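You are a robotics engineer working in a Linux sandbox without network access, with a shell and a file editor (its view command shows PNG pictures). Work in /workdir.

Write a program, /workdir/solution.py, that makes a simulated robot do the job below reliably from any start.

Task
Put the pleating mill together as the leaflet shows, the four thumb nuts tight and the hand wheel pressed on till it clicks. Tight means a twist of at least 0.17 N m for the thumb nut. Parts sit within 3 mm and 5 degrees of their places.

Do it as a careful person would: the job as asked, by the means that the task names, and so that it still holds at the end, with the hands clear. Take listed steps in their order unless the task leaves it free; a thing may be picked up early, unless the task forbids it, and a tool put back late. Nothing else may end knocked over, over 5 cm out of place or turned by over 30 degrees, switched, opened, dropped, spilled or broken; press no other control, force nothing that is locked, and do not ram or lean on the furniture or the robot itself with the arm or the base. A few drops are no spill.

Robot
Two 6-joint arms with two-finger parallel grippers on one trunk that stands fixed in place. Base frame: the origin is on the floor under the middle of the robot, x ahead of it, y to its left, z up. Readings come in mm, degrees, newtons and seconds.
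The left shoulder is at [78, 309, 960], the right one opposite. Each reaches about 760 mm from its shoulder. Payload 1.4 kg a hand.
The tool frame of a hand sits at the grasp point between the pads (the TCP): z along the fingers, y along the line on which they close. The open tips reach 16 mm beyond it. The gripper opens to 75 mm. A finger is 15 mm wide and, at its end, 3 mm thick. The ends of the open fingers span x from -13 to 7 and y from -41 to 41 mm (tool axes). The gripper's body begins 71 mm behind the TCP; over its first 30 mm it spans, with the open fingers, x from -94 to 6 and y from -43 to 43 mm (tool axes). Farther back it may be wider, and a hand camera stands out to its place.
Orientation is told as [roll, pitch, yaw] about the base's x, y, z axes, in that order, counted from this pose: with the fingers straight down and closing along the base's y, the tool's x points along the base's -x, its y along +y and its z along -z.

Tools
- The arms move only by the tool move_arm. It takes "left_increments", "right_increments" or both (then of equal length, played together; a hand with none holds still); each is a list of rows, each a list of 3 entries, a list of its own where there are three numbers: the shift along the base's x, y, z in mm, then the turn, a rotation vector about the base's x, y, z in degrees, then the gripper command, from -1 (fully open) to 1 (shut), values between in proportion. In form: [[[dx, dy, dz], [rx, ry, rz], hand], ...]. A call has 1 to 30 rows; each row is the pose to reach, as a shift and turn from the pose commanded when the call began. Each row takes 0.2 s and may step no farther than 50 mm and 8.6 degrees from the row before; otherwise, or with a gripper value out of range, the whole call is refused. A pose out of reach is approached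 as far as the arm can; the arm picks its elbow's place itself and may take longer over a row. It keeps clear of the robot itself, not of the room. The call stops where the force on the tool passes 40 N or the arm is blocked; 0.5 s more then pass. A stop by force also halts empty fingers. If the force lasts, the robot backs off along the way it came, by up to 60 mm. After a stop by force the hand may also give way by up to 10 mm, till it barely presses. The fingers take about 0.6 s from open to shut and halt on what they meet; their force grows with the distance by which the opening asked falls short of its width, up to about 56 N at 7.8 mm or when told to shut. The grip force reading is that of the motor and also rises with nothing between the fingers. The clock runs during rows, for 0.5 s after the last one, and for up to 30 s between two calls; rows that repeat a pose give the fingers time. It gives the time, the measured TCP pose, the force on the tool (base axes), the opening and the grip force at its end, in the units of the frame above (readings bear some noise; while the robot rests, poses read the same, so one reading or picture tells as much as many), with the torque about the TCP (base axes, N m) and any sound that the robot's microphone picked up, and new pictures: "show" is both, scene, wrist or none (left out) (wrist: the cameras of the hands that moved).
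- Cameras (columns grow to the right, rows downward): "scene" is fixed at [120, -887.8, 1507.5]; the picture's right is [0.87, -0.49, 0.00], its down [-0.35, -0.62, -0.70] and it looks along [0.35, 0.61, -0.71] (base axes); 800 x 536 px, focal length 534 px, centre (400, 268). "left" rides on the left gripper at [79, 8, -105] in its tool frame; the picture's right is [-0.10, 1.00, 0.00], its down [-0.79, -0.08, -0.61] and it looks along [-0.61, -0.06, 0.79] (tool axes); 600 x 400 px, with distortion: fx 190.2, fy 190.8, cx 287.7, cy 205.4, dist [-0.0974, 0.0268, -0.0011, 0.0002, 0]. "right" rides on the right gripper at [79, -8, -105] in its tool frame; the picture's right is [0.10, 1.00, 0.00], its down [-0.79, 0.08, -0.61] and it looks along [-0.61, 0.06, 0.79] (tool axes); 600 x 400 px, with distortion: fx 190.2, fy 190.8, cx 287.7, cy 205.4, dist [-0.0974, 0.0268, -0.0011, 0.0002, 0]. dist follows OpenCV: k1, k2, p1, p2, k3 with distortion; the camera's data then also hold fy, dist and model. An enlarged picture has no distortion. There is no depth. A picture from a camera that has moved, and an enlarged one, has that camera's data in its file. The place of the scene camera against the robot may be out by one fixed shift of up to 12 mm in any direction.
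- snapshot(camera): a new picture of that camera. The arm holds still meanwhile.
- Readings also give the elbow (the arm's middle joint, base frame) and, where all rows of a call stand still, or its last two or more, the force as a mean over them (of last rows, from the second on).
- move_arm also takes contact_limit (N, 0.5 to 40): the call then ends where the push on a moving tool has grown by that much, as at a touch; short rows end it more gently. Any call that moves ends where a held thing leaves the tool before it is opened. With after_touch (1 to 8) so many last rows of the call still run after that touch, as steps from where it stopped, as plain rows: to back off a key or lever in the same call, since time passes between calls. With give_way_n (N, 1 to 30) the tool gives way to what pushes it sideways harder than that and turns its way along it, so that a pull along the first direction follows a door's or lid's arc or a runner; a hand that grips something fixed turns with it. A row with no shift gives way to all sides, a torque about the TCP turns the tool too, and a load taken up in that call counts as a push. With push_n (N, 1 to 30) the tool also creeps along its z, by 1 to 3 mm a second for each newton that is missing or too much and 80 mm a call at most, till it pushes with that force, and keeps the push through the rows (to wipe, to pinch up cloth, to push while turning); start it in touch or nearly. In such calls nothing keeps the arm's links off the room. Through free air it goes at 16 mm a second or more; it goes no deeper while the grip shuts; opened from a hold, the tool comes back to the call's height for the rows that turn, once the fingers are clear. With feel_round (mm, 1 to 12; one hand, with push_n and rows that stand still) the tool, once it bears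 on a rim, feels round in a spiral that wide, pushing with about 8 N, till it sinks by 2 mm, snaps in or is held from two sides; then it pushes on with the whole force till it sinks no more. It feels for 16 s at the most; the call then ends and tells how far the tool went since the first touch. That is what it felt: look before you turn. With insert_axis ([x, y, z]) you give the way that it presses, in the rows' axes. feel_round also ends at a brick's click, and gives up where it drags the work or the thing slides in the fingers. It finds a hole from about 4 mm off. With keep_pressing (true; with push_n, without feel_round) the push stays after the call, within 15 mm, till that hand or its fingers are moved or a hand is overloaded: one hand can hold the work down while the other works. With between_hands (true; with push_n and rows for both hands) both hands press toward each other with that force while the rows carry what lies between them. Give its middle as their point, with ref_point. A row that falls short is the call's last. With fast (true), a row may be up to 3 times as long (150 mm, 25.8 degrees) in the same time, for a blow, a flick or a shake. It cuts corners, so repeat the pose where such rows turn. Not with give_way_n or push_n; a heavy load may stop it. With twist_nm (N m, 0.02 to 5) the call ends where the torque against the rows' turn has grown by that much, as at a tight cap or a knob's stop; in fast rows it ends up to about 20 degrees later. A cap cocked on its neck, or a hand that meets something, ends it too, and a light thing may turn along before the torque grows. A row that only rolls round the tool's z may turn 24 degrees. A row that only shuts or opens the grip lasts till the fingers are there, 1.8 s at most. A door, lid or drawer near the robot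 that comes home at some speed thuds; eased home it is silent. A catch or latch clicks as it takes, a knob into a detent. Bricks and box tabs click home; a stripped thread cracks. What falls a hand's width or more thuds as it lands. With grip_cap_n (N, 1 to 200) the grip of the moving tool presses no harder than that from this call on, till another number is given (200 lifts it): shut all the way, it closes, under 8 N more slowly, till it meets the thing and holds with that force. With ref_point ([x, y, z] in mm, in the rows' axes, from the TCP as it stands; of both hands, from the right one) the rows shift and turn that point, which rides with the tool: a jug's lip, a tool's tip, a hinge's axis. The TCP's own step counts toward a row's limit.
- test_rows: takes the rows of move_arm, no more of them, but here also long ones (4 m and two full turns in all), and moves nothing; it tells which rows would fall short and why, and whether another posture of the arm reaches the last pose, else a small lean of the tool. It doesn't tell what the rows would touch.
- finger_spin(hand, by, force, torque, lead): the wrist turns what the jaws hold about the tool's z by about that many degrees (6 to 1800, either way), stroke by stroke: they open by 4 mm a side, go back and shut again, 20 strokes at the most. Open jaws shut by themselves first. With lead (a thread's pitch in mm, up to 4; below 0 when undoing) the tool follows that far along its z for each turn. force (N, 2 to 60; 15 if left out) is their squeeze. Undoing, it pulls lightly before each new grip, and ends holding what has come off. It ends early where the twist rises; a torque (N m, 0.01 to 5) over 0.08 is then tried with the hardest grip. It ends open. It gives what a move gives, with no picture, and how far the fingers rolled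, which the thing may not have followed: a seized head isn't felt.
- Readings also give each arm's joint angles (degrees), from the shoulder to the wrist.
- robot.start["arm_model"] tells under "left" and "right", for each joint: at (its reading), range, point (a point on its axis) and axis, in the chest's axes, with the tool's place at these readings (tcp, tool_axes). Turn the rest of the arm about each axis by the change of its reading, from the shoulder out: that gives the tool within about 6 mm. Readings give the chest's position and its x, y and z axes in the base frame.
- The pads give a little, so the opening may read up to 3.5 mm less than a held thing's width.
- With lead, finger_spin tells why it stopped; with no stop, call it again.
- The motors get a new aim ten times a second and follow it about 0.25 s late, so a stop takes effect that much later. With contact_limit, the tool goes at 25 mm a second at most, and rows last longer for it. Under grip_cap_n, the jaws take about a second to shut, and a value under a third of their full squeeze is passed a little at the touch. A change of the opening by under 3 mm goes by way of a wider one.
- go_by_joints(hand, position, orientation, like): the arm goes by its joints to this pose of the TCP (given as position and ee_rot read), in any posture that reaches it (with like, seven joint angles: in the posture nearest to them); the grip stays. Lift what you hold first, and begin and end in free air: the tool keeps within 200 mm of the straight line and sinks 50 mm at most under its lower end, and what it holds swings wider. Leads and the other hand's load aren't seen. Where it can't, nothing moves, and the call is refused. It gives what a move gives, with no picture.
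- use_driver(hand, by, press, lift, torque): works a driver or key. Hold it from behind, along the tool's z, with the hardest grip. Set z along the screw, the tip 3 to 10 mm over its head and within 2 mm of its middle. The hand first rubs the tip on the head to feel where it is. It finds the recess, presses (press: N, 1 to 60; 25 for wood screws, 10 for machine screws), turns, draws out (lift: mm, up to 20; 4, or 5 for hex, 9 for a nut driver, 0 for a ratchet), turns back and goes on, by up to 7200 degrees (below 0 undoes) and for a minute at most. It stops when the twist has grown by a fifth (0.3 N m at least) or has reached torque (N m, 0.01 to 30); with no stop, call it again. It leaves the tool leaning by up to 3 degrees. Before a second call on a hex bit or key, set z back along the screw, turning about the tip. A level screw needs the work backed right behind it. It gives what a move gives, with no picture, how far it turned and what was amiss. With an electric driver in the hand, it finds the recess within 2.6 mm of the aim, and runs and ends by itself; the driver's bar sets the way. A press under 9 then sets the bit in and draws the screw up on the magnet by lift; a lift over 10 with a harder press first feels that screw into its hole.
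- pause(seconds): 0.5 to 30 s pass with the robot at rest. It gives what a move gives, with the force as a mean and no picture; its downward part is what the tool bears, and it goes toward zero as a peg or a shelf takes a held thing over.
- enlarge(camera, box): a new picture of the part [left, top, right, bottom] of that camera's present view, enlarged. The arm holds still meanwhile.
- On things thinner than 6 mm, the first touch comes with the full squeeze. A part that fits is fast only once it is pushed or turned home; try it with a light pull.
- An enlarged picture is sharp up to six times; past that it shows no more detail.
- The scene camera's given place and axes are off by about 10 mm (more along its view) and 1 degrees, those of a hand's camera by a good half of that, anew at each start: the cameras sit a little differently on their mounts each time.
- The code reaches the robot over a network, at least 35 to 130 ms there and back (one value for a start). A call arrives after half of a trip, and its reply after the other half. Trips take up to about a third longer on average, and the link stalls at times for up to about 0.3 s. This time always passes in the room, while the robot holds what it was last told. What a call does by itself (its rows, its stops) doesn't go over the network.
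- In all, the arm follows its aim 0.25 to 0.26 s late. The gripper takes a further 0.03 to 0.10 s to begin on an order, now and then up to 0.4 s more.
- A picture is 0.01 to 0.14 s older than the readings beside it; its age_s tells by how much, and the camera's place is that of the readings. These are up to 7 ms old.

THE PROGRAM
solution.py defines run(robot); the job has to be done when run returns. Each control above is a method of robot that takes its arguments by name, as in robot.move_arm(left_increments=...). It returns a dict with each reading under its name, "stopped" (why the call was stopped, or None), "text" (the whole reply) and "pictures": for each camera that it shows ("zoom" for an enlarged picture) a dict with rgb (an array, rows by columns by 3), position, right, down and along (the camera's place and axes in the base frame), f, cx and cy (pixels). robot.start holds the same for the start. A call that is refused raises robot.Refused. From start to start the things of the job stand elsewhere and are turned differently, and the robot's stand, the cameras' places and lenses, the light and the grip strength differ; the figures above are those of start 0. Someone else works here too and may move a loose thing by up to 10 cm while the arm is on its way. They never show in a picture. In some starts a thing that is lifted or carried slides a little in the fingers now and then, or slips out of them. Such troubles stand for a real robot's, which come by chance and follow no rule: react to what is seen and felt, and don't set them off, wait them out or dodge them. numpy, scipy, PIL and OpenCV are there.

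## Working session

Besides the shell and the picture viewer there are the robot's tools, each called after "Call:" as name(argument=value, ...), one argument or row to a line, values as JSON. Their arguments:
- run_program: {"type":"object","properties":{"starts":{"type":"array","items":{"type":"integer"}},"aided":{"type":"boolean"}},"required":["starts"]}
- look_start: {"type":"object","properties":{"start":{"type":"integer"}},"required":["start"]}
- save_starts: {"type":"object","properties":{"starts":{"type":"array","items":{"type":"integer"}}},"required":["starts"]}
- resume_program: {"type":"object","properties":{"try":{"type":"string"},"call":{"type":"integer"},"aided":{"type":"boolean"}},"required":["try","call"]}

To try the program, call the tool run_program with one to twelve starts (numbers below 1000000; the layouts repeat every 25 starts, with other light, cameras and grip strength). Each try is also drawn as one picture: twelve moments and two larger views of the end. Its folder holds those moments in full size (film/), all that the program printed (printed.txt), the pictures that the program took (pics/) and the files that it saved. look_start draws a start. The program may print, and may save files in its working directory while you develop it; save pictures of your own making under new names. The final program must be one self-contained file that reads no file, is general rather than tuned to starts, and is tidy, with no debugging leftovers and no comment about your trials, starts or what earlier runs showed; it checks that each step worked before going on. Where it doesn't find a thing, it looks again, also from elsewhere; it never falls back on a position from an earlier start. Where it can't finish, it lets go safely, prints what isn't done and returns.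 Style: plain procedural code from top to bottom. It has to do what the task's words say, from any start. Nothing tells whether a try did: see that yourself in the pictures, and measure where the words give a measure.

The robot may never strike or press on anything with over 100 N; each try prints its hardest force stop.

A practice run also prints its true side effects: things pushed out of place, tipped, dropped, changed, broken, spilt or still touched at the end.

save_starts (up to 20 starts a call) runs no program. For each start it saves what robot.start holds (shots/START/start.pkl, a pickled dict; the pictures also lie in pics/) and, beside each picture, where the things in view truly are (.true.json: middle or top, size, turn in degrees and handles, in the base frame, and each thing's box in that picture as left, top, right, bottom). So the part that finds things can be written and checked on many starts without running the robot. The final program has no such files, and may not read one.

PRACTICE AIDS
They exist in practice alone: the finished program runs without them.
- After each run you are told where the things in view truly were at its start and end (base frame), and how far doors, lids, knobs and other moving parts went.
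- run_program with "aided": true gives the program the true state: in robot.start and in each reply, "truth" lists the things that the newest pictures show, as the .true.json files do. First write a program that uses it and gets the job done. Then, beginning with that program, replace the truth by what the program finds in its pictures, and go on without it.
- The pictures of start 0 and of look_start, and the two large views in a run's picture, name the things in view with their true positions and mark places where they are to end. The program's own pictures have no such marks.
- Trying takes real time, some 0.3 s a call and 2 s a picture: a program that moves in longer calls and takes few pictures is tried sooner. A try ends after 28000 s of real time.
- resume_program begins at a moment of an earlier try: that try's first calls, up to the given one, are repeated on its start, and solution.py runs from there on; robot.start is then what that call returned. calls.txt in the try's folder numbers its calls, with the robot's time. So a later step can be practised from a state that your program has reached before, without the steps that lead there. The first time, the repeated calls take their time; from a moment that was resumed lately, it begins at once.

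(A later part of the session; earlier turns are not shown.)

```bash
cd /workdir; cat src/g_finding.py src/j_fastening.py src/z_run.py dev/x_tray.py dev/hooks.py
```

```text
# ---------------------------------------------------------------- finding the parts
# A thing has a kind, a pose T and a state: loose, held, placed or fixed.

KINDS = {  # how many, colour, after how many degrees it looks the same again
    'rack': (1, 'wood', 360),
    'top plate': (1, 'red', 180),
    'spring': (4, 'blue', 0),
    'side guide': (2, 'green', 180),
    'pressure bar': (2, 'gold', 180),
    'feed block': (1, 'wood', 180),
    'tray': (1, 'white', 180),
    'thumb nut': (4, 'black', 0),
    'cheek': (2, 'grey', 180),
    'steel roller': (1, 'grey', 360),
    'brass roller': (1, 'gold', 180),
    'hand wheel': (1, 'black', 360),
}
ON_RACK = {'steel roller': (0, 0, 23), 'brass roller': (57.5, 0, 25), 'hand wheel': (-62, 0, 26.5)}
UPRIGHT = (0, 0, 1)
FALLEN = {  # the axes that may point up once a part has fallen over
    'cheek': [(0, 1, 0), (1, 0, 0), (0, 0, -1)], 'feed block': [(0, 1, 0), (1, 0, 0)], 'side guide': [(0, 1, 0)], 'pressure bar': [(0, 1, 0)],
    'tray': [(0, 1, 0), (1, 0, 0), (0, 0, -1)], 'spring': [(1, 0, 0)], 'thumb nut': [(1, 0, 0), (0, 0, -1)], 'hand wheel': [(0, -1, 0), (0, 1, 0)]}
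SURVEY = [('right', 490, -150, 24), ('right', 490, -440, 24), ('right', 400, -460, 10), ('right', 400, -130, 10),
          ('left', 400, 200, 10), ('left', 490, 150, 24), ('left', 490, 340, 24), ('left', 350, 330, 3), ('left', 350, 40, 3),
          ('right', 350, -290, 3), ('right', 540, -300, 32), ('right', 470, -580, 20), ('left', 520, 60, 32)]


def up_of(T):
    """The axis of a part that points up."""
    return tuple(int(share) for share in np.round(T[2, :3] / np.abs(T[2, :3]).max() / 1.999))


def rest_pose(kind, up):
    """The pose of a part that lies on the plane z = 0 with this axis up, its middle over the origin."""
    R = rx(180) if up[2] < 0 else turn(90 * np.cross(up, UPRIGHT))
    corners = SHAPES[kind]['corners'] @ R.T
    return pose(-np.r_[(corners.min(0) + corners.max(0))[:2] / 2, corners[:, 2].min()], R)


def solids(things):
    return [(SHAPES[thing['kind']], thing['T']) for thing in things]


def corners_of(thing):
    return apply(thing['T'], SHAPES[thing['kind']]['corners'])


def things_of(kind, *states):
    return [thing for thing in job['things'] if thing['kind'] == kind and (not states or thing['state'] in states)]


def others_than(*things):
    return [other for other in job['things'] if other['state'] != 'held' and all(other is not thing for thing in things)]


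def missing_kinds():
    return [kind for kind in KINDS if len(things_of(kind)) < KINDS[kind][0]]


def silhouette(view, things, grow=0):
    mask = np.zeros(view['rgb'].shape[:2], np.uint8)
    for shape, T in things:
        for corners in shape['hulls']:
            points = apply(T, corners)
            if np.all((points - view['T'][:3, 3]) @ view['T'][:3, 2] > 10):
                cv2.fillConvexPoly(mask, cv2.convexHull(np.round(project(view, points) * 8).astype(np.int32)), 1, shift=3)
    return (cv2.dilate(mask, np.ones((2 * grow + 1,) * 2)) if grow else mask) > 0


def pixels_per_mm(view, p):
    return view['f'] / norm(p - view['T'][:3, 3])


def busy_mask(view):
    """Where there are edges, as opposed to the bare table."""
    return np.clip(2.5 * cv2.blur(edge_strength(view)[0].max(0).clip(0), (5, 5)), 0, 1)


def likeness(view, kind, T, others):
    """How well the colours bear out that a part of this kind is at T: it fills its outline and ends there."""
    colour, part = KINDS[kind][1], [(SHAPES[kind], T)]
    mask, grow = colour_mask(view, colour), int(3 * pixels_per_mm(view, T[:3, 3])) + 2
    inside = silhouette(view, part) & ~silhouette(view, view['hand'] + [other for other in others if other[0] is not SHAPES['rack']], 2)
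    around = silhouette(view, part, 2 * grow) & ~silhouette(view, part, grow)
    cover = mask[inside].mean() if inside.sum() > 30 else 0.6
    stray = (busy_mask(view) if colour == 'grey' else mask) * ~silhouette(view, view['hand'] + others, 2 * grow)
    spill = stray[around].mean() if around.any() else 0
    return min(cover / 0.6, 1) * (1 - spill)


def share_in_sight(view, shape, T, others):
    facing = ~hidden(view['T'][:3, 3], outline(view, shape['edges'], T)[0], [(shape, T)])
    return len(seen_edges(view, shape, T, others)) / max(facing.sum(), 1)


def spread_on_table(view, T, around):
    """The stiffness of a fit that lets a part slide and turn on the table but not tip; its height shows only from close by."""
    R, close = np.kron(np.eye(2), T[:3, :3]), norm(T[:3, 3] - view['T'][:3, 3]) < 225
    return R.T @ np.diag(1 / np.square([6, 6, 3 if close else 1, 0.3, 0.3, around])) @ R


def search(view, kind, T, reach, yaws, others):
    """The best pose of a part that is shifted along the table from T and turned by one of the yaws, and a score from 0 to 1."""
    shape, step = SHAPES[kind], max(reach / 7, 1.5)
    others = [other for other in others if norm(other[1][:2, 3] - T[:2, 3]) < 250]
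    slack = int(np.clip(0.8 * step * pixels_per_mm(view, T[:3, 3]), 2, 7))
    poses = [pose(T[:3, 3], rz(yaw) @ T[:3, :3]) for yaw in yaws]
    T, _ = best_match(view, shape, poses, grid(span(reach, step), span(reach, step), [0]), others, slack)
    reaches = np.maximum(np.array([2.5, 2, 1.5, 1, 0.7, 0.5, 0.3]) * slack, 2)
    T = fit_shape([view], shape, T, spread_on_table(view, T, 8 if len(yaws) > 1 else 0.1), others, reaches)[0]
    share = edge_support(view, shape, T, others)
    job['why'] = (share, share_in_sight(view, shape, T, others), likeness(view, kind, T, others))  # dev
    return T, share * min(share_in_sight(view, shape, T, others) / 0.6, 1) * likeness(view, kind, T, others)


def search_near(view, kind, T, others, reach=8):
    return search(view, kind, T, reach, span(reach, 4) if KINDS[kind][2] or lean_of(T) > 20 else [0], others)


def places_of(view, kind, fallen):
    """Where else the view has the colour of this kind. A part that has fallen may also lie on the base or the rack."""
    count, colour, _ = KINDS[kind]
    size = np.ptp(SHAPES[kind]['corners'], axis=0)
    grounds = things_of('base') * (colour != 'red') + things_of('rack') * (colour != 'wood') if fallen else []
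    mask = colour_mask(view, colour) * ~silhouette(view, view['hand'] + solids(others_than(*grounds)), 4)
    places = peaks_on_plane(view, mask * (busy_mask(view) if colour == 'grey' else 1), TABLE + 0.6 * size[2], size.max() / 2, 0.12, 30)
    places = [p for p in places if 280 < p[0] < 770 and -700 < p[1] < 500][:count + (7 if colour == 'grey' else 2)]
    for p in places:
        p[2] = TABLE
        for ground in grounds:
            low, high = np.sort(apply(inv(ground['T']), [p]) - SHAPES[ground['kind']]['hulls'][0], 0)[[0, -1]]
            p[2] += (high - low)[2] * np.all(low[:2] * high[:2] < 0)
    return places


def search_rests(view, kind, p, fallen):
    """The best pose and score of a part that stands near p or, if it may have fallen, lies there in any way."""
    others, reach = solids(others_than()), 6 + np.ptp(SHAPES[kind]['corners'], axis=0).max() / 5
    found = [search(view, kind, shifted(rest_pose(kind, up), p), reach, np.arange(0, max(KINDS[kind][2], 1) if up == UPRIGHT else 360, 10.0), others)
             for up in [UPRIGHT] + FALLEN.get(kind, []) * fallen]
    return max(found, key=lambda one: one[1] + 0.05 * (up_of(one[0]) == UPRIGHT))


def look_at(hand, kind, T, around=14):
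    corners = apply(T, SHAPES[kind]['corners'])
    return look(hand, box_corners(corners.min(0) - [around, around, 0], corners.max(0) + [around, around, 0]))


def is_taken(T):
    return any(norm(thing['T'][:3, 3] - T[:3, 3]) < 14 for thing in others_than())


def confirm(hand, kind, T, fallen):
    """Takes a closer look at a candidate, and adds it to the things if it holds up."""
    view, corners = look_at(hand, kind, T, 28), apply(T, SHAPES[kind]['corners'])
    found = [search_near(view, kind, T, solids(others_than()), 5)]
    if fallen:
        found.append(search_rests(view, kind, np.r_[corners.mean(0)[:2], corners[:, 2].min()], fallen))
    T, score = max(found, key=lambda one: one[1])
    say('confirm', kind, T[:3, 3], up_of(T), yaw_of(T), score, np.array(job['why']))  # dev
    if score < 0.31 or is_taken(T):
        return
    job['things'].append({'kind': kind, 'T': T, 'state': 'fixed' if kind == 'rack' else 'loose'})
    for name, p in ON_RACK.items() if kind == 'rack' else ():
        if name in missing_kinds() and (not fallen or search_near(view, name, T @ pose(p), solids(others_than()))[1] > 0.25):
            job['things'].append({'kind': name, 'T': T @ pose(p), 'state': 'loose'})


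def find_in_view(hand, fallen):
    view = look_wide(hand)
    for kind in KINDS:
        if kind in missing_kinds() and (fallen or kind not in ON_RACK):
            found = [search_rests(view, kind, p, fallen) for p in places_of(view, kind, fallen)]
            for T, score in sorted(found, key=lambda one: -one[1]):
                if score > 0.18 and kind in missing_kinds() and not is_taken(T):
                    say('candidate', kind, T[:3, 3], score)  # dev
                    confirm(hand, kind, T, fallen)


def survey(fallen, near=None):
    """Looks over the table till every part is found, first where one was last known to be."""
    stops = [(hand, pose([x, y, 985], tool_turn(0, tilt))) for hand, x, y, tilt in SURVEY]
    if near is not None:
        hand = min(HANDS, key=lambda hand: norm(arm_axis(hand)[:2] - near[:2]))
        poses = viewpoints(hand, np.r_[near[:2], TABLE], (290, 340, 400), (0, 12, 24, 36, 48))
        stops.sort(key=lambda stop: norm(apply(stop[1], [-40, 0, 240])[:2] - near[:2]))
        stops = [(hand, T) for T in poses[np.argsort(tilt_of(poses) + 0.2 * poses[:, 2, 3] + 20 * poses[:, 0, 0])[:1]]] + stops
    for hand, T in stops:
        if missing_kinds():
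            travel(hand, T, FULL_OPENING)
            wait(0.5)
            find_in_view(hand, fallen)
# ---------------------------------------------------------------- the nuts and the wheel
# The arms do not reach every post with the fingers upright, so the leaning hand swings round the nut's axis.

NUT_TRAVEL, NUT_PITCH, NUT_OPENING, TIGHT = 6.2, 1.25, 37.0, 0.17


def stroke_of(hand, nut, grasp):
    """The longest stroke that the hand can make round the nut: the grasp in its middle, and how far it goes to either side."""
    tools = np.array([nut @ pose(R=rz(yaw)) @ grasp for yaw in range(0, 360, 4)])
    clear = headroom(tools - pose([0, 0, NUT_TRAVEL]) + np.eye(4), hand_points(hand, NUT_OPENING), height_maps(others_than()))[0] > -2
    strokes = runs_back(clear & (room_to_move(hand, tools) > 8))
    half = 2.0 * (strokes.max() - 1)
    return pose(R=rz(4 * strokes.argmax() - half)) @ grasp, half


def swing_round(hand, nut, grasp, yaw, pace=7.8, sink=0, **options):
    """Swings the hand round the nut's axis till the grasp is turned by yaw."""
    start = yaw_of(aimed_pose(hand) @ inv(grasp))
    path = [shifted(nut, [0, 0, -sink]) @ pose(R=rz(start + (yaw - start) * share)) @ grasp
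            for share in eased(int(abs(yaw - start) / pace) + 1, 3 if pace < 8 else 4)]
    return follow(hand, path, fast=pace > 8, **options)


def start_nut(hand, seat):
    """Sets the held nut on the tip of its post and gives it a first stroke. Gives the mill's pose as it appears, or None."""
    held = arms[hand]['held']
    tip = shifted(seat, [0, 0, NUT_TRAVEL])
    mill = approach(hand, shifted(tip, [0, 0, 12]))
    for x, y in AIMS[:1] + AIMS:
        mill = None if mill is None or place_for(hand, tip) is None else line_up(hand, shifted(tip, [x, y, 5]), mill)
        if mill is None:
            return None
        lower(hand, mill @ tip, -4.5, 2.2)
        mill = sight(hand, mill)
        if mill is None:
            return None
        miss = offset(mill @ tip, tool_pose(hand) @ held['grip'])
        say('ON', miss)  # dev
        if norm(miss[:2]) < 1.3 and miss[2] < 1.5 and norm(miss[3:5]) < 4:
            nut = pose((mill @ tip)[:3, 3])
            grasp, half = stroke_of(hand, nut, inv(nut) @ mill @ tip @ inv(held['grip']))
            swing_round(hand, nut, grasp, -half, sink=5, trust=0)
            follow(hand, [nut @ pose(R=rz(-half)) @ grasp] * 2)
            return mill
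    return None


def screw_down(hand, thing, seat, grasp, mill):
    """Turns the nut stroke by stroke till it is down and, gripped anew, stands up to twice the twist that counts as tight."""
    nut, height, unseen, firm = pose((mill @ seat)[:3, 3]), NUT_TRAVEL, 0, False
    grasp, half = stroke_of(hand, shifted(nut, [0, 0, height]), grasp)
    advance = NUT_PITCH * half / 180
    say('stroke', half)  # dev
    for stroke in range(int((NUT_TRAVEL + 4) / max(advance, 0.15))):
        set_opening(hand, NUT_OPENING)
        arms[hand]['told'] = None
        swing_round(hand, shifted(nut, [0, 0, height]), grasp, half, 15)
        if stroke < 2 or stroke % 4 == 1 or unseen or firm:
            mill, miss, share = place_in_mill(hand, thing, mill)
            unseen = (unseen + 1) * (share < 0.18)
            nut, height = pose((mill @ seat)[:3, 3]), height if unseen else miss[2]
        if unseen > 1:
            return False
        place = shifted(nut, [0, 0, height]) @ pose(R=rz(half)) @ grasp
        say('ready', offset(place, tool_pose(hand)))  # dev
        follow(hand, [place] * 2, trust=0)
        set_opening(hand, 12)
        pace = 3 if firm else 7.8 if stroke < 2 or height < advance + 0.5 else 15
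        stopped = swing_round(hand, shifted(nut, [0, 0, height]), grasp, -half, pace, sink=2, trust=0, twist_nm=2 * TIGHT)
        turned = half - yaw_of(tool_pose(hand) @ inv(grasp))
        say('turned', height, turned, job['reply'][hand + '_wrist_torque'], job['reply'][hand + '_grasp_force'], opening_of(hand))  # dev
        height -= NUT_PITCH * turned / 360
        if firm and stopped and turned < 20 and height < 1.5:
            return True
        firm = bool(stopped)
    return False


def put_nut_on(hand, seat, grasp):
    """Starts the held nut on its post and screws it down."""
    thing = arms[hand]['held']
    mill = start_nut(hand, seat)
    if mill is None:
        return False
    arms[hand]['held'] = None
    tight = screw_down(hand, thing, seat, grasp, mill)
    let_go(hand, NUT_OPENING, 'loose')
    _, miss, share = place_in_mill(hand, thing, mill)
    thing.update(T=job['mill'] @ shifted(seat, [0, 0, miss[2]]), state='placed' if tight or miss[2] < NUT_TRAVEL - 1 else 'loose')
    if not tight and share < 0.18:
        forget(thing)
    return tight


def push_wheel(hand, wheel, force, lean):
    """Pushes the held wheel along its axis while leaning it a little."""
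    grip = arms[hand]['held']['grip']
    if follow(hand, [pose(wheel[:3, 3], turn(lean) @ wheel[:3, :3]) @ inv(grip)] * 3, trust=0, load=(-force * wheel[:3, 1], grip[:3, 3])):
        arms[hand]['load'] = NO_LOAD


def press_wheel_on(hand, seat):
    """Slides the held wheel onto the stub and presses, harder and then rocking it, till it clicks."""
    held, entry, out = arms[hand]['held'], ENTRIES['hand wheel'][0], -job['mill'][:3, 1]
    mill = approach(hand, shifted(seat, [0, -entry - 12, 7]))
    for z, x in 1.4 * np.array(AIMS[:1] + AIMS):
        mill = None if mill is None or place_for(hand, seat) is None else line_up(hand, shifted(seat, [x, -entry - 4, z]), mill, out)
        if mill is None:
            break
        move(hand, [shifted(aimed_pose(hand), -out * (entry + 4))], 2.2, trust=0)
        mill = sight(hand, mill)
        if mill is None:
            break
        miss = offset(mill @ seat, tool_pose(hand) @ held['grip'])
        say('WHEEL', miss, job['reply'][hand + '_force'])  # dev
        if miss[1] < 3 - entry or norm(miss[::2]) > 3:
            continue
        wheel, job['heard'] = shifted(tool_pose(hand) @ held['grip'], out * miss[1]), ''
        leans = [angle * np.array(axis) for angle in (3, 6) for axis in ([1, 0, 0], [0, 0, 1], [-1, 0, 0], [0, 0, -1])]
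        for force, lean in [(force, np.zeros(3)) for force in (3, 5, 7, 9)] + [(force, lean) for force in (9, 12) for lean in leans]:
            push_wheel(hand, wheel, force, lean)
            clicked = 'snap' in job['heard'] or 'click' in job['heard']
            say('press', force, lean, offset(mill @ seat, tool_pose(hand) @ held['grip']), job['reply'][hand + '_force'], job['heard'])  # dev
            if clicked:
                break
        push_wheel(hand, wheel, norm(arms[hand]['load'][0]) / 2, np.zeros(3))
        push_wheel(hand, wheel, 0, np.zeros(3))
        if clicked:
            let_go(hand, held['opening'], 'held')
            place_in_mill(hand, held, mill)  # dev
            held.update(T=job['mill'] @ seat, state='placed')
            return 'pop' not in job['heard']
    move(hand, [shifted(tool_pose(hand), out * (entry + 8))], 4)
    return False
# ---------------------------------------------------------------- the job

STEPS = ([('cheek', (0, y, 0)) for y in (43, -43)] + [('steel roller', (0, 0, 24)), ('brass roller', (0, 0, 49.8)), ('feed block', (-44, 0, 0))]
         + [('side guide', (-44, y, 36)) for y in (23, -23)] + [('tray', (47.4, 0, 0))] + [('pressure bar', (0, y, 58)) for y in (43, -43)]
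         + [('spring', (x, y, 70)) for x, y in POSTS] + [('top plate', (0, 0, 90))] + [('thumb nut', (x, y, 94.4)) for x, y in POSTS]
         + [('hand wheel', (0, -66, 23.7))])
MILL_SURVEY = [(420, -110, 15), (450, -200, 20), (420, -20, 20), (470, -110, 25), (380, -160, 8), (450, -300, 20)]


def look_at_fingers(hand):
    lens = arms[hand]['lens']
    return enlarged(hand, np.array([-0.62, -0.29, 0.62, 0.54]) * lens['f'] + [lens['cx'], lens['cy']] * 2)


def find_mill():
    """Looks for the base from one place after another, and takes the first good sight of it as the start of the calibration."""
    for x, y, tilt in MILL_SURVEY:
        move('right', [pose([x, y, 990], tool_turn(8, tilt))], opening=FULL_OPENING)
        wait(0.5)
        view = look_wide('right')
        T, share = find_base(view, red_places(view), span(42, 6))
        say('base', share, T is not None and (T[:3, 3], turn_of(T)))  # dev
        if share > 0.45 and abs(T[2, 3] - BASE_TOP) < 30 and lean_of(T) < 12:
            job['mill'] = pose([T[0, 3], T[1, 3], BASE_TOP], rz(yaw_of(T)))
            note_sighting(view, T)
            return True
    return False


def get_ready():
    """Finds how the cameras sit, where the mill stands, how the arms err and where the parts lie. Gives what was not found."""
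    job.update(sightings=[], things=[])
    for hand, T in (('left', pose([330, 400, 960], tool_turn(10, 5))), ('right', pose([420, -110, 990], tool_turn(8, 15)))):
        views = [look_at_fingers(hand)]
        move(hand, [T], opening=22)
        error, share = fit_camera_mount(views + [look_at_fingers(hand)])
        say('mount', hand, error, share)  # dev
        arms[hand]['mount error'] = arms[hand]['errors'][10:16] = error
    if not find_mill() or not calibrate_arm('right', 5):
        return ['base']
    park('right')
    if not calibrate_arm('left', 5):
        return ['base']
    arms['left']['parked'] = False
    job['things'] = [{'kind': 'base', 'T': job['mill'], 'state': 'fixed'}]
    say('mill', job['mill'][:3, 3], yaw_of(job['mill']), arms['right']['errors'], arms['left']['errors'], job['misses'].std(0))  # dev
    survey(False)
    survey(True)
    job['table'] = table_map()
    return missing_kinds()


def find_again():
    """Looks for parts that are not where they were; what stood on the rack may have gone with it."""
    if any(kind in ON_RACK for kind in missing_kinds()):
        job['things'] = [thing for thing in job['things'] if thing['kind'] != 'rack']
    survey(True, job.pop('last seen'))


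def mount(plan, seat):
    """Puts the part that was picked up by this plan into its seat."""
    hand, thing, back = plan['hand'], plan['thing'], inv(plan['same'])
    thing.update(seat=seat, place=plan['place'], opening=plan['openings'][1], grip=thing['grip'] @ back, planned=thing['planned'] @ back)
    if thing['kind'] == 'thumb nut':
        return put_nut_on(hand, seat, plan['same'] @ plan['grasp'])
    if thing['kind'] == 'hand wheel':
        return press_wheel_on(hand, seat)
    return seat_tray(hand, plan['place']) if thing['kind'] == 'tray' else insert(hand, plan['place'])


def do_step(kind, seat):
    """Gets one part into its seat, by way of other places where need be, and anew after each mishap."""
    placed = len(things_of(kind, 'placed'))
    for attempt in range(14):
        if 'last seen' in job:
            find_again()
        if not things_of(kind, 'loose') or len(things_of(kind, 'placed')) > placed:
            return False
        plan = plan_step(kind, seat)
        if plan is None or plan['cost'] > 30 + attempt:
            if rake(kind):
                continue
        if plan is None:
            return False
        hand, thing = plan['hand'], plan['thing']
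        say('PLAN', kind, hand, 'place' in plan, plan['cost'], plan['width'], plan['grasp'][:3, 3], [(T[:3, 3], round(tilt_of(T)), round(room_to_move(hand, T))) for T in plan['tools']], np.array(plan['openings']))  # dev
        if not pick(plan):
            thing['shunned'] = thing.get('shunned', []) + [plan['tools'][0]]
        elif 'place' not in plan:
            put_down(hand, plan['tools'][1] @ inv(plan['grasp']), plan['openings'][1])
        elif mount(plan, seat):
            return True
        if arms[hand]['held'] is not None:
            say('ASIDE')  # dev
            set_aside(hand)
    return False


def assemble():
    """Goes through the leaflet's steps in their order, and stops at one that fails."""
    while job['done'] < len(STEPS):
        kind, p = STEPS[job['done']]
        mark(kind)  # dev
        if job['done'] >= STOP: return  # dev
        if not do_step(kind, pose(p)):
            return
        job['done'] += 1


def run(robot):
    start_arms(robot)
    job['done'] = 0
    try:
        missing = get_ready()
        if missing:
            print('Not found:', ', '.join(missing))
        if 'base' not in missing:
            assemble()
            for hand in HANDS:
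                park(hand)
    except robot.Refused as refusal:
        print('A call was refused:', refusal)
    if job['done'] < len(STEPS):
        print('Not done:', ', '.join(kind for kind, _ in STEPS[job['done']:]))
    else:
        print('The mill is put together: the nuts are tight and the wheel has clicked on.')
_lay_in = lay_in
def lay_in(hand, place, mill):
    job['lays'] = job.get('lays', 0) + 1
    if job['lays'] == 1:   # leave it riding, to try the recovery
        mill = line_up(hand, shifted(place, [5, 0, 9]), mill)
        move(hand, [mill @ shifted(place, [5, 0, -2]) @ inv(arms[hand]['held']['grip'])], 2.2, trust=0)
        set_opening(hand, 10)
        return mill
    return _lay_in(hand, place, mill)
def assemble():
    for kind, p in STEPS[:7]:
        job['things'].append({'kind': kind, 'T': job['mill'] @ pose(p), 'state': 'fixed'})
    mark('tray')
    say('RESULT', do_step('tray', pose(STEPS[7][1])))


# ---- development hooks
import pickle, time, traceback, copy, base64, zlib
np.set_printoptions(precision=2, suppress=True, linewidth=200)
LOG = {'views': [], 'states': {}, 'calls': []}
_T0 = time.time()
_SAY = open('say.txt', 'w')
def say(*a):
    print('%4.0f c%d v%d' % (job['reply']['t'], len(LOG['calls']) + LOG.get('first', 0), len(LOG['views'])), *[('%.2f' % x if isinstance(x, (float, np.floating)) else x) for x in a], file=_SAY, flush=True)
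def _slim(x):
    if isinstance(x, dict): return {k: _slim(v) for k, v in x.items() if k not in ('robot', 'last', 'pictures', 'tone', 'hsv', 'strength', 'hand', 'text', 'truth', 'arm_model') and not (k == 'rgb' and 'dist' not in x)}
    if isinstance(x, list): return [_slim(v) for v in x]
    return copy.deepcopy(x)
def mark(name):
    n = len(LOG['calls']) + LOG.get('first', 0)
    slim = {h: dict({k: v for k, v in a.items() if k != 'skin'}, lens=dict(a['lens'], rgb=np.zeros((400, 600, 0), 'u1'))) for h, a in arms.items()}
    LOG['states'][n] = (name, pickle.dumps((slim, {k: (_slim(v) if k == 'reply' else v) for k, v in job.items() if k not in ('robot', 'last')})))
    say('MARK', name)
    pickle.dump(LOG, open('log.pkl', 'wb'))
def peek(hand, mill):
    look_at(hand, 'tray', mill @ pose([47.4, 0, 0])); say('peek', apply(inv(mill) @ tool_pose(hand) @ arms[hand]['held']['grip'], [-25, 0, 0]))
class _Robot:
    def __init__(self, robot):
        self._r, self.start, self.Refused = robot, robot.start, robot.Refused
    def __getattr__(self, name):
        def call(**k):
            reply = getattr(self._r, name)(**k)
            LOG['calls'].append((name, dict(k), _slim(reply), reply.get('text')))
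            if name != 'enlarge' and (reply.get('stopped') or reply.get('heard')): say('!!', name, reply.get('stopped'), reply.get('heard'))
            return reply
        return call
_enlarged = enlarged
def enlarged(hand, box):
    v = _enlarged(hand, box)
    m = {k: v[k] for k in ('T', 'f', 'cx', 'cy', 'by', 'joints', 'opening', 'tool')}
    m.update(t=job['reply']['t'], n=len(LOG['views']), truth=job['last'].get('truth'), drift=v['drift'], things=copy.deepcopy(job.get('things', [])), held=copy.deepcopy(arms[hand]['held']), mill=job.get('mill'), fits=[])
    LOG['views'].append(m); v['n'] = m['n']
    return v
_fit_shape = fit_shape
def fit_shape(views, shape, T, *a, **k):
    r = _fit_shape(views, shape, T, *a, **k)
    name = [n for n, s in SHAPES.items() if s is shape]
    for v in views:
        if name and 'n' in v: LOG['views'][v['n']]['fits'].append((name[0], r[0], r[1], T))
    return r
_run = run
def run(robot):
    robot = _Robot(robot)
    try:
        if 'RESUME' in globals():
            a, j = pickle.loads(zlib.decompress(base64.b64decode(RESUME[1])))
            arms.update(a); job.update(j); job['robot'] = robot; LOG['first'] = RESUME[0]
            resumed()
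        else:
            _run(robot)
    except Exception:
        traceback.print_exc(); traceback.print_exc(file=_SAY)
    LOG.update(arms=arms, job={k: v for k, v in job.items() if k not in ('robot', 'reply', 'last')})
    pickle.dump(LOG, open('log.pkl', 'wb'))
    print('wall %.0f cpu %.0f views %d' % (time.time() - _T0, time.process_time(), len(LOG['views'])))
    _SAY.close()
```

```bash
cd /workdir; cat src/h_planning.py
```

```text
# ---------------------------------------------------------------- keeping clear of things

MAP_CORNER, MAP_SIZE = np.array([120, -850]), np.array([760, 1450])
MARGINS = (1.5, 3, 5, 8, 12)
CRUISE = TABLE + 72
ROBOT_STAND = box_corners([100, -430, 0], [160, 430, 862])


def surface_points(hulls, gap):
    points = []
    for corners in hulls:
        for a, b, c in corners[ConvexHull(corners).simplices]:
            n = int(3 * max(norm(b - a), norm(c - a), norm(c - b)) / gap) + 1
            shares = grid(np.arange(n + 1), np.arange(n + 1)) / n
            points.append(a + shares[shares.sum(1) < 1.001] @ [b - a, c - a])
    points = np.vstack([np.vstack(hulls)] + points)
    return points[np.unique(np.floor(points / gap), axis=0, return_index=True)[1]]


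def hand_points(hand, opening):
    """Points all over the hand in the tool's frame; the fourth number picks the margin that each one needs."""
    if 'skin' not in arms[hand]:
        hulls = FINGERS[1]['hulls']
        finger = np.vstack([hulls[0], surface_points(hulls[:1], 4), surface_points(hulls[1:], 7)])
        palm = np.vstack([PALMS[hand]['corners'], surface_points(PALMS[hand]['hulls'], 9)])
        arms[hand]['skin'] = np.c_[finger, finger[:, 2] < -22], palm[palm[:, 2] > -140]
    finger, palm = arms[hand]['skin']
    finger = finger + [0, opening / 2, 0, 0]
    return np.vstack([finger, finger * [1, -1, 1, 1], np.c_[palm, np.full(len(palm), 2)]])


def load_points(hand):
    """The same for the hand as it is now, with what it holds."""
    points, held = hand_points(hand, opening_of(hand)), arms[hand]['held']
    if held is not None:
        part = apply(held['grip'], surface_points(SHAPES[held['kind']]['hulls'], 6))
        points = np.vstack([points, np.c_[part, np.zeros(len(part))]])
    return points


def height_maps(things):
    """For each margin, how high a point has to be over each place to keep that far from the things."""
    ground = np.zeros(MAP_SIZE, np.float32)
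    hulls = [ROBOT_STAND] + [apply(T, corners) for shape, T in solids(things) for corners in shape['hulls']]
    for points in sorted(hulls, key=lambda points: points[:, 2].max()):
        cells = np.round((points[:, :2] - MAP_CORNER)[:, ::-1] * 8).astype(np.int32)
        cv2.fillConvexPoly(ground, cv2.convexHull(cells), float(points[:, 2].max()), shift=3)
    discs = [cv2.getStructuringElement(cv2.MORPH_ELLIPSE, (2 * int(margin) + 1,) * 2) for margin in MARGINS]
    return np.array([cv2.dilate(ground, disc) + margin for disc, margin in zip(discs, MARGINS)])


def table_map():
    """Where the table is sure to be: amid the things that stand on it."""
    table, points = np.zeros(MAP_SIZE, np.uint8), np.vstack([corners_of(thing) for thing in job['things']])
    cv2.fillConvexPoly(table, cv2.convexHull(np.int32(points[:, :2] - MAP_CORNER)[:, ::-1].copy()), 1)
    return cv2.dilate(table, np.ones((17, 17)))


def headroom(poses, points, maps, levels=(0,), floor=TABLE + 2.4):
    """For each level of margins and each pose, how far the points could sink; below 0 they are too near to something."""
    poses, rooms = np.float32(poses).reshape(-1, 4, 4), []
    xyz, classes = np.float32(np.c_[points[:, :3], np.ones(len(points))].T), points[:, 3].astype(np.int32)
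    for first in range(0, max(len(poses), 1), 300):
        x, y, z = (poses[first:first + 300, axis] @ xyz for axis in range(3))
        cells = (np.clip(x - MAP_CORNER[0] + 0.5, 0, MAP_SIZE[0] - 1).astype(np.int32) * MAP_SIZE[1]
                 + np.clip(y - MAP_CORNER[1] + 0.5, 0, MAP_SIZE[1] - 1).astype(np.int32))
        over_floor = (z - floor - 1.5 * classes).min(1)
        rooms.append([np.minimum((z - maps.ravel()[cells + np.minimum(classes + level, 4) * MAP_SIZE.prod()]).min(1), over_floor)
                      for level in levels])
    return np.concatenate(rooms, 1)


def raised(hand, T, height):
    """The pose T that much higher, tilted outward if the arm would not reach it otherwise."""
    wanted, angle = min(room_to_move(hand, T), 12), np.radians(bearing(hand, T[:3, 3]))
    poses = np.array([pose(T[:3, 3] + [0, 0, height], turn([tilt * np.sin(angle), -tilt * np.cos(angle), 0]) @ T[:3, :3])
                      for tilt in range(20)])
    return poses[np.argmax(np.minimum(room_to_move(hand, poses), wanted))]


def swing(hand, A, B):
    """Rows from A to B along which each joint turns evenly."""
    a, b = joints_for(hand, A)[0], joints_for(hand, B)[0]
    way = [chain(hand, a + (b - a) * share)[0] for share in np.linspace(0, 1, 13)]
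    count = int(12 * np.max(np.divide([distance(*pair) for pair in zip(way[:-1], way[1:])], [44, 7.8]))) + 1
    return [chain(hand, a + (b - a) * share)[0] for share in eased(count, 4 if count > 2 else 2)]


def travel(hand, goal, opening=None):
    """Goes up, over everything and down to the goal; the other arm gets out of the way first."""
    other = HANDS[hand == 'right']
    if not arms[other].get('parked', True):
        park(other)
    arms[hand].update(parked=False, told=None)
    start, maps = tool_pose(hand), height_maps(others_than())
    opening = arms[hand]['opening'] if opening is None else opening
    points = np.vstack([load_points(hand), hand_points(hand, opening)])
    floor = CRUISE if distance(start, goal)[0] > 70 else TABLE + 15
    lifts = np.maximum(-headroom([start, goal], points, maps, (3,), floor)[0], 0)
    for _ in range(12):
        A, B = raised(hand, start, lifts[0]), raised(hand, goal, lifts[1])
        over = swing(hand, A, B)
        rooms = headroom(over, points, maps, (3,), floor - 12)[0]
        if rooms.min() > -1:
            break
        share = (rooms.argmin() + 0.5) / len(over)
        lifts += (3 - rooms.min()) * np.minimum(2 * np.array([1 - share, share]), 1)
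    up = straight(start, A) if lifts[0] > 1 else []
    down = straight(B, goal) if lifts[1] > 1 else []
    return follow(hand, up + over + down, [arms[hand]['opening']] * len(up) + [opening] * len(over + down))


def park(hand):
    travel(hand, pose([330, 400 * SIDE[hand], 960], tool_turn(10 * SIDE[hand], 5)))
    arms[hand]['parked'] = True


# ---------------------------------------------------------------- choosing grasps
# A part is gripped by one of its boxes: middle, half sizes, and the axes along which the fingers may close.
# A box without depth stands for the side of a cylinder.

GRIP_BOXES = {
    'cheek': [((x, 0, 29), (13.8, 9, 29), 'yz') for x in (-21.2, 21.2)] + [((x, 0, 52), (13.8, 9, 6), 'x') for x in (-21.2, 21.2)],
    'steel roller': [((0, 0, 0), (12.7, 30, 0), 'x')],
    'brass roller': [((0, 0, 0), (12.7, 30, 0), 'x')],
    'feed block': [((0, 0, 18), (27.8, 29, 18), 'xyz')],
    'side guide': [((0, 0, 8), (23, 6, 8), 'xyz')],
    'tray': [((0, 0, 11), (20.5, 27.5, 10.5), 'y'), ((0, 0, 11), (25, 23, 10.5), 'x'), ((23.7, 0, 11), (1.3, 21, 10.5), 'x')],
    'pressure bar': [((0, 0, 6), (35, 9, 6), 'xyz')],
    'spring': [((0, 0, 10), (0, 7.5, 10), 'y'), ((0, 0, 10), (5, 5, 10), 'z')],
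    'top plate': [((0, 0, 14), (0, 7.5, 10), 'y')],
    'thumb nut': [((0, 0, 10.5), (0, 11.6, 5.5), 'y'), ((0, 0, 8), (5, 5, 8), 'z')],
    'hand wheel': [((0, 0, 0), (20.3, 9, 0), 'x'), ((0, 0, 0), (14, 9, 14), 'y')],
}
HALF_TURNS = [np.eye(4), pose(R=rz(180))]
ROLLS = [pose(R=ry(angle)) for angle in span(36, 6)]
SPINS = [pose(R=rz(angle)) for angle in range(0, 360, 10)]
SYMMETRIES = {'spring': SPINS, 'thumb nut': SPINS, 'steel roller': ROLLS, 'brass roller': [A @ B for A in HALF_TURNS for B in ROLLS],
              'hand wheel': [pose(R=ry(angle)) for angle in range(0, 360, 6)]}
ENTRIES = {  # heights over its seat: where a part first meets the mill, where it may be let go, where it is safely guided
    'cheek': (102, 0, 20), 'steel roller': (39, 15, 20), 'brass roller': (16, 7.5, 11), 'feed block': (46, 5, 15), 'side guide': (10, 0, 5),
    'tray': (6, 0, 0), 'pressure bar': (44, 0, 15), 'spring': (32, 0, 22), 'top plate': (12, 0, 5), 'thumb nut': (8.3, 0, 0),
    'hand wheel': (11, 0, 0)}
GRASPS = {}


def penetrates(shape, points, depth=0.0):
    """For each set of points, whether one of them lies in the shape."""
    result = np.zeros(len(points), bool)
    low, high = shape['corners'].min(0) - 2, shape['corners'].max(0) + 2
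    row, column = np.nonzero(np.all((points > low) & (points < high), -1))
    for planes in shape['solids']:
        result[row[(points[row, column] @ planes[:, :3].T + planes[:, 3]).max(1) < -depth]] = True
    return result


def box_grasps(middle, half, axis, up):
    """Tool poses that close on the box along this axis from above, and what speaks against each."""
    y = np.eye(3)[axis]
    frame = pose(middle, np.c_[np.cross(y, up), y, up])
    a, width, b = np.abs(frame[:3, :3].T @ half) * [1, 2, 1]
    face = grid(np.linspace(-a, a, int(a) + 1), [0], np.linspace(-b, b, int(b * (1 if a else 2)) + 1))
    choices = grid(span(a + 3, 6 if a > 8 else 3), np.arange(max(-b - 9, b - 26) + 1.5, b - 3, 2.5), span(48, 4), [0, 180])
    poses = np.array([pose([u, 0, w], tool_turn(0, tilt) @ rz(flip)) @ pose([0, 0, -16]) for u, w, tilt, flip in choices])
    x, _, z = np.einsum('nji,npj->inp', poses[:, :3, :3], face - poses[:, None, :3, 3])
    touch = (x > -7.5) & (x < 6) & (np.abs(z) < 16)
    count = np.maximum(touch.sum(1), 1)
    mid_x, mid_z = (x * touch).sum(1) / count, (z * touch).sum(1) / count
    spread = np.sqrt((touch * ((x - mid_x[:, None]) ** 2 + (z - mid_z[:, None]) ** 2)).sum(1) / count)
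    depth = np.minimum(16 - mid_z, 1.3 * np.minimum(6 - mid_x, mid_x + 7.5))
    keep = (spread > 1.6) & (depth > 2.4) & (choices[:, 2] * np.cos(np.radians(choices[:, 3])) > -38)
    return frame @ poses[keep], np.full(keep.sum(), width), 10 / spread[keep] + 14 / depth[keep] + max(width - 60, 0) / 2 + 1.5 * (axis == 0 and 0 < b < 10)


def grasps_of(kind, up=UPRIGHT):
    """All grasps on a part whose axis up points upward, as tool poses in its frame, widths and costs."""
    key, shape = (kind, up), SHAPES[kind]
    if key not in GRASPS:
        found = [box_grasps(middle, np.array(half), 'xyz'.index(axis), np.array(up, float))
                 for middle, half, axes in GRIP_BOXES[kind] for axis in axes if not up['xyz'.index(axis)]]
        poses, widths, costs = (np.concatenate(column) for column in zip(*found))
        if kind == 'top plate':
            poses, widths, costs = np.concatenate([spin @ poses for spin in SPINS[:18]]), np.tile(widths, 18), np.tile(costs, 18)
        lever = poses[:, :3, 3] + 8 * poses[:, :3, 2] - shape['corners'].mean(0)
        costs = costs + 0.04 * norm(np.cross(lever, up))
        lowest = ((poses[:, :3, :3] @ FINGERS[1]['hulls'][0].T + poses[:, :3, 3:]).transpose(0, 2, 1) @ up).min(1)
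        costs[lowest < (shape['corners'] @ up).min() + 2.5] = np.inf
        keep = np.zeros(len(poses), bool)
        for width in np.unique(widths):
            points, rows = hand_points('right', width + 3.5), np.flatnonzero((widths == width) & np.isfinite(costs))
            points = np.c_[points[points[:, 2] > -75, :3], np.ones(np.sum(points[:, 2] > -75))]
            for some in np.array_split(rows, len(rows) // 500 + 1):
                keep[some] = ~penetrates(shape, (poses[some, :3] @ points.T).transpose(0, 2, 1), -1.2)
        GRASPS[key] = poses[keep], widths[keep], costs[keep]
    return GRASPS[key]


def tilt_of(T):
    return np.degrees(np.arccos(np.clip(-T[..., 2, 2], -1, 1)))


def reach_costs(hand, poses, rise=0.0):
    """What speaks against each tool pose as far as the arm goes; with rise it has to move well there and that much higher."""
    room = room_to_move(hand, poses)
    if rise:
        room = np.minimum(room, room_to_move(hand, poses + pose([0, 0, rise]) - np.eye(4))) - 4
    tilt = tilt_of(poses)
    cost = 0.025 * tilt + (0.01 if rise else 0.004) * np.maximum(tilt - 26, 0) ** 2 + 0.008 * np.maximum(26 - room, 0) ** 2
    return np.where((room >= 0) & (tilt < 56), cost + 1.5 * np.abs(poses[..., 2, 1]), np.inf)


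def crowding_costs(hand, poses, widths, maps, gaps):
    """What speaks against each tool pose as far as the things around go, and the opening that suits there."""
    costs, openings = np.full(len(poses), np.inf), np.zeros(len(poses))
    for width in np.unique(widths):
        for gap, penalty in gaps:
            rows, opening = np.flatnonzero((widths == width) & (costs > penalty)), min(width + 2 * gap, FULL_OPENING)
            free = headroom(poses[rows], hand_points(hand, opening), maps, (0, 1, 2)) >= 0
            cost = penalty + np.array([np.inf, 3, 1, 0])[free.sum(0)]
            openings[rows] = np.where(cost < costs[rows], opening, openings[rows])
            costs[rows] = np.minimum(cost, costs[rows])
    return costs, openings


def best_grasp(hand, grasps, sites, limit=np.inf):
    """The cheapest grasp that works at every site. A site offers several part poses, each at a cost of its own.

    Gives the cost, the grasp, its width, and for each site the number of the pose, the tool's pose and its opening."""
    poses, widths, costs = grasps
    tools = [site['tools'] if 'tools' in site else np.array(site['poses'])[:, None] @ poses for site in sites]
    tables = [reach_costs(hand, tool, site['rise']) + site['costs'] for tool, site in zip(tools, sites)]
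    for T in sites[0].get('shunned', ()):
        tables[0] += 4 * (norm((tools[0] - T)[..., :3, 3]) + 50 * norm((tools[0] - T)[..., :3, 2]) < 16)
    openings = [np.full(table.shape, np.nan) for table in tables]
    while True:
        choices, totals = [table.argmin(0) for table in tables], costs + sum(table.min(0) for table in tables)
        order = np.argsort(totals)[:150]
        order = order[totals[order] < limit]
        if not len(order):
            return None
        k = order[0]
        if not any(np.isnan(opening[choice[k], k]) for opening, choice in zip(openings, choices)):
            return {'cost': totals[k], 'hand': hand, 'grasp': poses[k], 'width': widths[k], 'choices': [choice[k] for choice in choices],
                    'tools': [tool[choice[k], k] for tool, choice in zip(tools, choices)],
                    'openings': [opening[choice[k], k] for opening, choice in zip(openings, choices)]}
        for site, tool, table, opening, choice in zip(sites, tools, tables, openings, choices):
            some = order[np.isnan(opening[choice[order], order]) & np.isfinite(sum(table.min(0)[order] for table in tables))]
            extra, opening[choice[some], some] = crowding_costs(hand, tool[choice[some], some], widths[some], site['maps'], site['gaps'])
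            table[choice[some], some] += extra


def cheapest(plans):
    return min([plan for plan in plans if plan], key=lambda plan: plan['cost'], default=None)


def pick_site(thing):
    poses = [thing['T'] @ same for same in SYMMETRIES.get(thing['kind'], HALF_TURNS)]
    return {'poses': poses, 'costs': 0, 'rise': 0, 'maps': height_maps(others_than(thing)), 'gaps': ((10, 0), (5, 1)),
            'shunned': thing.get('shunned', [])}


def runs_back(good):
    """For each entry of a ring, how many good ones follow it backward without a gap, itself counted."""
    return np.cumprod([np.roll(good, k, 0) for k in range(len(good))], 0).sum(0)


def seat_site(hand, kind, seat):
    """The places in which a part may be let go: its seat, or above it for parts that find the last of the way by themselves.

    The tray goes in with its front edge first. A nut is best put on so that a long clockwise stroke can follow,
    and the wheel with the camera facing it."""
    entry, drop, _ = ENTRIES[kind]
    places = [(shifted(seat, [0, 0, height]), 0.3 * height) for height in np.arange(0, drop + 1, 2.5)]
    if kind == 'tray':
        places = [(seat @ pose([-25, 0, 0], ry(-pitch)) @ pose([25, 0, 0]), 0.03 * (pitch - 13) ** 2) for pitch in range(10, 26, 3)]
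    sames = SYMMETRIES.get(kind, HALF_TURNS)
    poses = np.array([job['mill'] @ place @ same for place, _ in places for same in sames])
    costs = np.repeat([cost for _, cost in places], len(sames))[:, None]
    if kind == 'thumb nut':
        strokes = runs_back(room_to_move(hand, poses[:, None] @ grasps_of(kind)[0]) > 8)
        costs = np.where(strokes > 4, 60 / np.maximum(strokes, 1) + 200 / np.maximum(strokes.max(0), 1) - 13, np.inf)
    if kind == 'hand wheel':
        costs = costs + 30 * (grasps_of(kind)[0][:, 1, 0] > -0.3) - 8
    return {'poses': poses, 'costs': costs, 'rise': entry + 10, 'maps': height_maps(others_than()), 'gaps': ((4, 0), (2.5, 0.7)),
            'parts': [(place, same) for place, _ in places for same in sames]}


def free_places(thing, hands):
    """Open places on the table that the hands reach with ease."""
    radius = norm(SHAPES[thing['kind']]['corners'][:, :2]).max()
    room = cv2.distanceTransform(np.uint8(height_maps(others_than(thing))[0] < TABLE) & job['table'], cv2.DIST_L2, 5)
    places = grid(np.arange(315 + radius, 600, 8), np.arange(-560, 300, 8.0))
    room = room[tuple((places - MAP_CORNER).astype(int).T)] - radius
    far = np.max([norm(places - arm_axis(hand)[:2]) for hand in hands], 0)
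    merit, chosen = np.where(room > min(10, room.max() - 1), np.minimum(room, 50) - 0.3 * np.maximum(np.abs(far - 420) - 50, 0), -np.inf), []
    while len(chosen) < 5 and np.isfinite(merit.max()):
        chosen.append(places[merit.argmax()])
        merit[norm(places - chosen[-1]) < 45] = -np.inf
    return chosen


def table_site(thing, hands, up):
    """Free places on which the part could lie with this axis up."""
    poses = [pose([x, y, TABLE], rz(yaw)) @ rest_pose(thing['kind'], up) for x, y in free_places(thing, hands) for yaw in range(0, 360, 15)]
    return dict(pick_site(thing), shunned=[], poses=np.reshape(poses, (-1, 4, 4)), gaps=((6, 0), (3, 1)))


def stage_site(thing, hand, then):
    """Places to put the part down, each at the cost of taking it up from there with the grasp of the plan then."""
    site = table_site(thing, {hand, then['hand']}, then['up'])
    tools = site['poses'] @ then['grasp']
    crowding = crowding_costs(then['hand'], tools, np.full(len(tools), then['width']), site['maps'], pick_site(thing)['gaps'])[0]
    period = (KINDS[thing['kind']][2] or 15) // 15 if then['up'] == UPRIGHT else 24
    costs = (reach_costs(then['hand'], tools) + crowding).reshape(-1, 24 // period, period)
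    costs = np.repeat(costs.min(1, keepdims=True), 24 // period, 1).ravel()
    return dict(site, poses=site['poses'][np.isfinite(costs)], costs=costs[np.isfinite(costs), None])


def askew_site(thing, grasps):
    """Picks in which the pads meet the part at a slant and turn it their way as they close."""
    site = pick_site(thing)
    tools = (np.array(site['poses'])[:, None] @ grasps[0])[:, None]
    slants = grid(span(45, 15) if KINDS[thing['kind']][2] else [0], span(20, 10))
    pads, level = tools[..., :3, 3] + 8 * tools[..., :3, 2], np.cross(tools[..., :3, 1], [0, 0, 1])
    turns = slants[:, 0, None, None] * np.array([0, 0, 1]) + slants[:, 1, None, None] * level
    R = Rotation.from_rotvec(turns.reshape(-1, 3), degrees=True).as_matrix().reshape(*turns.shape, 3) @ tools[..., :3, :3]
    tools = np.repeat(tools, len(slants), 1)
    tools[..., :3, :3], tools[..., :3, 3] = R, pads - 8 * R[..., 2]
    return dict(site, tools=tools.reshape(-1, *tools.shape[2:]), costs=np.tile(2 + np.abs(slants) @ [0.04, 0.12], len(tools))[:, None],
                maps=height_maps(others_than()), gaps=((11, 0), (18, 0.2), (28, 0.4), (6, 1)))


def grasps_between(kind, up, other_up):
    """The grasps that come from above in both ways of lying."""
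    grasps = grasps_of(kind, up)
    return [column[grasps[0][:, :3, 2] @ other_up < -0.55] for column in grasps]


def relay_plan(hand, thing, then, limit, askew):
    """Brings the part to where the grasp of the plan then can take it."""
    up = up_of(thing['T'])
    grasps = grasps_between(thing['kind'], up, then['up'])
    if norm(thing['T'][:2, 3] - arm_axis(hand)[:2]) > 740:
        return None
    if askew:
        grasps = [column[(grasps[0][:, :3, 2] @ up > -0.94) & (grasps[0][:, :3, 0] @ up < 0)] for column in grasps]
    if not len(grasps[0]):
        return None
    site = askew_site(thing, grasps) if askew else pick_site(thing)
    tools = site['tools'] if askew else np.array(site['poses'])[:, None] @ grasps[0]
    keep, stage = np.isfinite(reach_costs(hand, tools).min(0)), stage_site(thing, hand, then)
    if not keep.any() or not len(stage['poses']):
        return None
    return best_grasp(hand, [column[keep] for column in grasps], [dict(site, tools=tools[:, keep]), stage], limit)


def best_relay(things, then, best):
    """The plan best, or a cheaper one that brings one of the things to where the plan then can begin."""
    for askew, least in ((False, 5), (True, 10)):
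        for thing in things:
            for hand in HANDS:
                extra = then['cost'] - 2 + 6 * thing.get('relays', 0)
                limit = (best['cost'] if best else np.inf) - extra
                plan = relay_plan(hand, thing, then, limit, askew) if limit > least else None
                if plan:
                    best = dict(plan, cost=plan['cost'] + extra, thing=thing, askew=askew)
    return best


def righting_plans(thing, final):
    """For each side on which the part can lie, the best way to stand it upright from a good place."""
    for up in FALLEN.get(thing['kind'], ()):
        grasps = grasps_between(thing['kind'], up, UPRIGHT)
        sites = {hand: [table_site(thing, {hand}, up), stage_site(thing, hand, final)] for hand in HANDS}
        plan = cheapest(best_grasp(hand, grasps, sites[hand]) for hand in HANDS if len(sites[hand][1]['poses']))
        if plan:
            yield dict(plan, up=up)


def plan_step(kind, seat):
    """The best way to get a part of this kind toward its seat: straight there, or first to a better place on the table."""
    sites = {hand: seat_site(hand, kind, seat) for hand in HANDS}
    final = cheapest(best_grasp(hand, grasps_of(kind), [sites[hand]]) for hand in HANDS)
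    if final is None:
        return None
    best, final['up'] = None, UPRIGHT
    things = sorted(things_of(kind, 'loose'), key=lambda thing: norm(thing['T'][:2, 3] - arm_axis(final['hand'])[:2]))
    for thing in things:
        for hand in HANDS if up_of(thing['T']) == UPRIGHT else ():
            plan = best_grasp(hand, grasps_of(kind), [pick_site(thing), sites[hand]], best['cost'] if best else np.inf)
            if plan:
                place, same = sites[hand]['parts'][plan['choices'][1]]
                best = dict(plan, thing=thing, place=place, same=same)
    best = best_relay(things, final, best)
    fallen = [thing for thing in things if up_of(thing['T']) != UPRIGHT]
    for then in righting_plans(fallen[0], final) if fallen and not best else ():
        best = best_relay(fallen, then, best)
    return best


def rake_plans(hand, thing):
    """Ways to draw a part nearer with the closed finger tips, one for each direction that is free."""
    corners, tips = corners_of(thing), FINGERS[1]['hulls'][0] * [[[1, 1, 1]], [[1, -1, 1]]]
    middle, points = corners.mean(0), hand_points(hand, 0)
    aim, skin = bearing(hand, middle), surface_points([apply(thing['T'], hull) for hull in SHAPES[thing['kind']]['hulls']], 4)
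    around, beside = height_maps(others_than()), height_maps(others_than(thing))
    hands = np.array([pose(R=rz(aim + swing) @ ry(-tilt) @ rz(roll) @ DOWN) @ pose([0, 0, -16])
                      for swing, tilt, roll in grid(span(40, 20), np.arange(16, 56, 4), span(120, 15))])
    hands[:, 2, 3] += corners[:, 2].min() + 4.5 - (hands[:, 2, :3] @ tips.reshape(-1, 3).T + hands[:, 2, 3:]).min(1)
    for course in span(75, 15):
        way = rz(aim + course) @ [-1, 0, 0]
        free = headroom([pose(length * way) for length in range(5, 75, 5)], np.c_[skin, np.ones(len(skin))], beside, floor=0)[0] >= 0
        length = 5 * np.cumprod(free).sum() - 5
        behind = np.max(-(skin - middle)[norm(np.cross(skin - middle, way)[:, 2:]) < 9] @ way, initial=0)
        starts = np.concatenate([hands + pose(np.r_[middle[:2], 0] - (behind + gap) * way) - np.eye(4) for gap in range(6, 40, 4)])
        path = np.array([starts + pose(share * (length + 8) * way) - np.eye(4) for share in np.linspace(0, 1, 5)])
        costs = reach_costs(hand, starts) + reach_costs(hand, path[-1]) / 2 - 0.3 * length * np.cos(np.radians(course))
        rows = np.argsort(costs)[:1500]
        rows = rows[np.isfinite(costs[rows]) & (length > 15)]
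        rows = rows[headroom(starts[rows], points, around, (1,))[0] >= 0]
        rows = rows[(headroom(path[1:, rows], points, beside, (1,))[0].reshape(4, -1) >= 0).all(0)]
        if len(rows):
            yield {'cost': costs[rows[0]], 'hand': hand, 'thing': thing, 'tools': path[[0, -1], rows[0]], 'shift': length * way}
```

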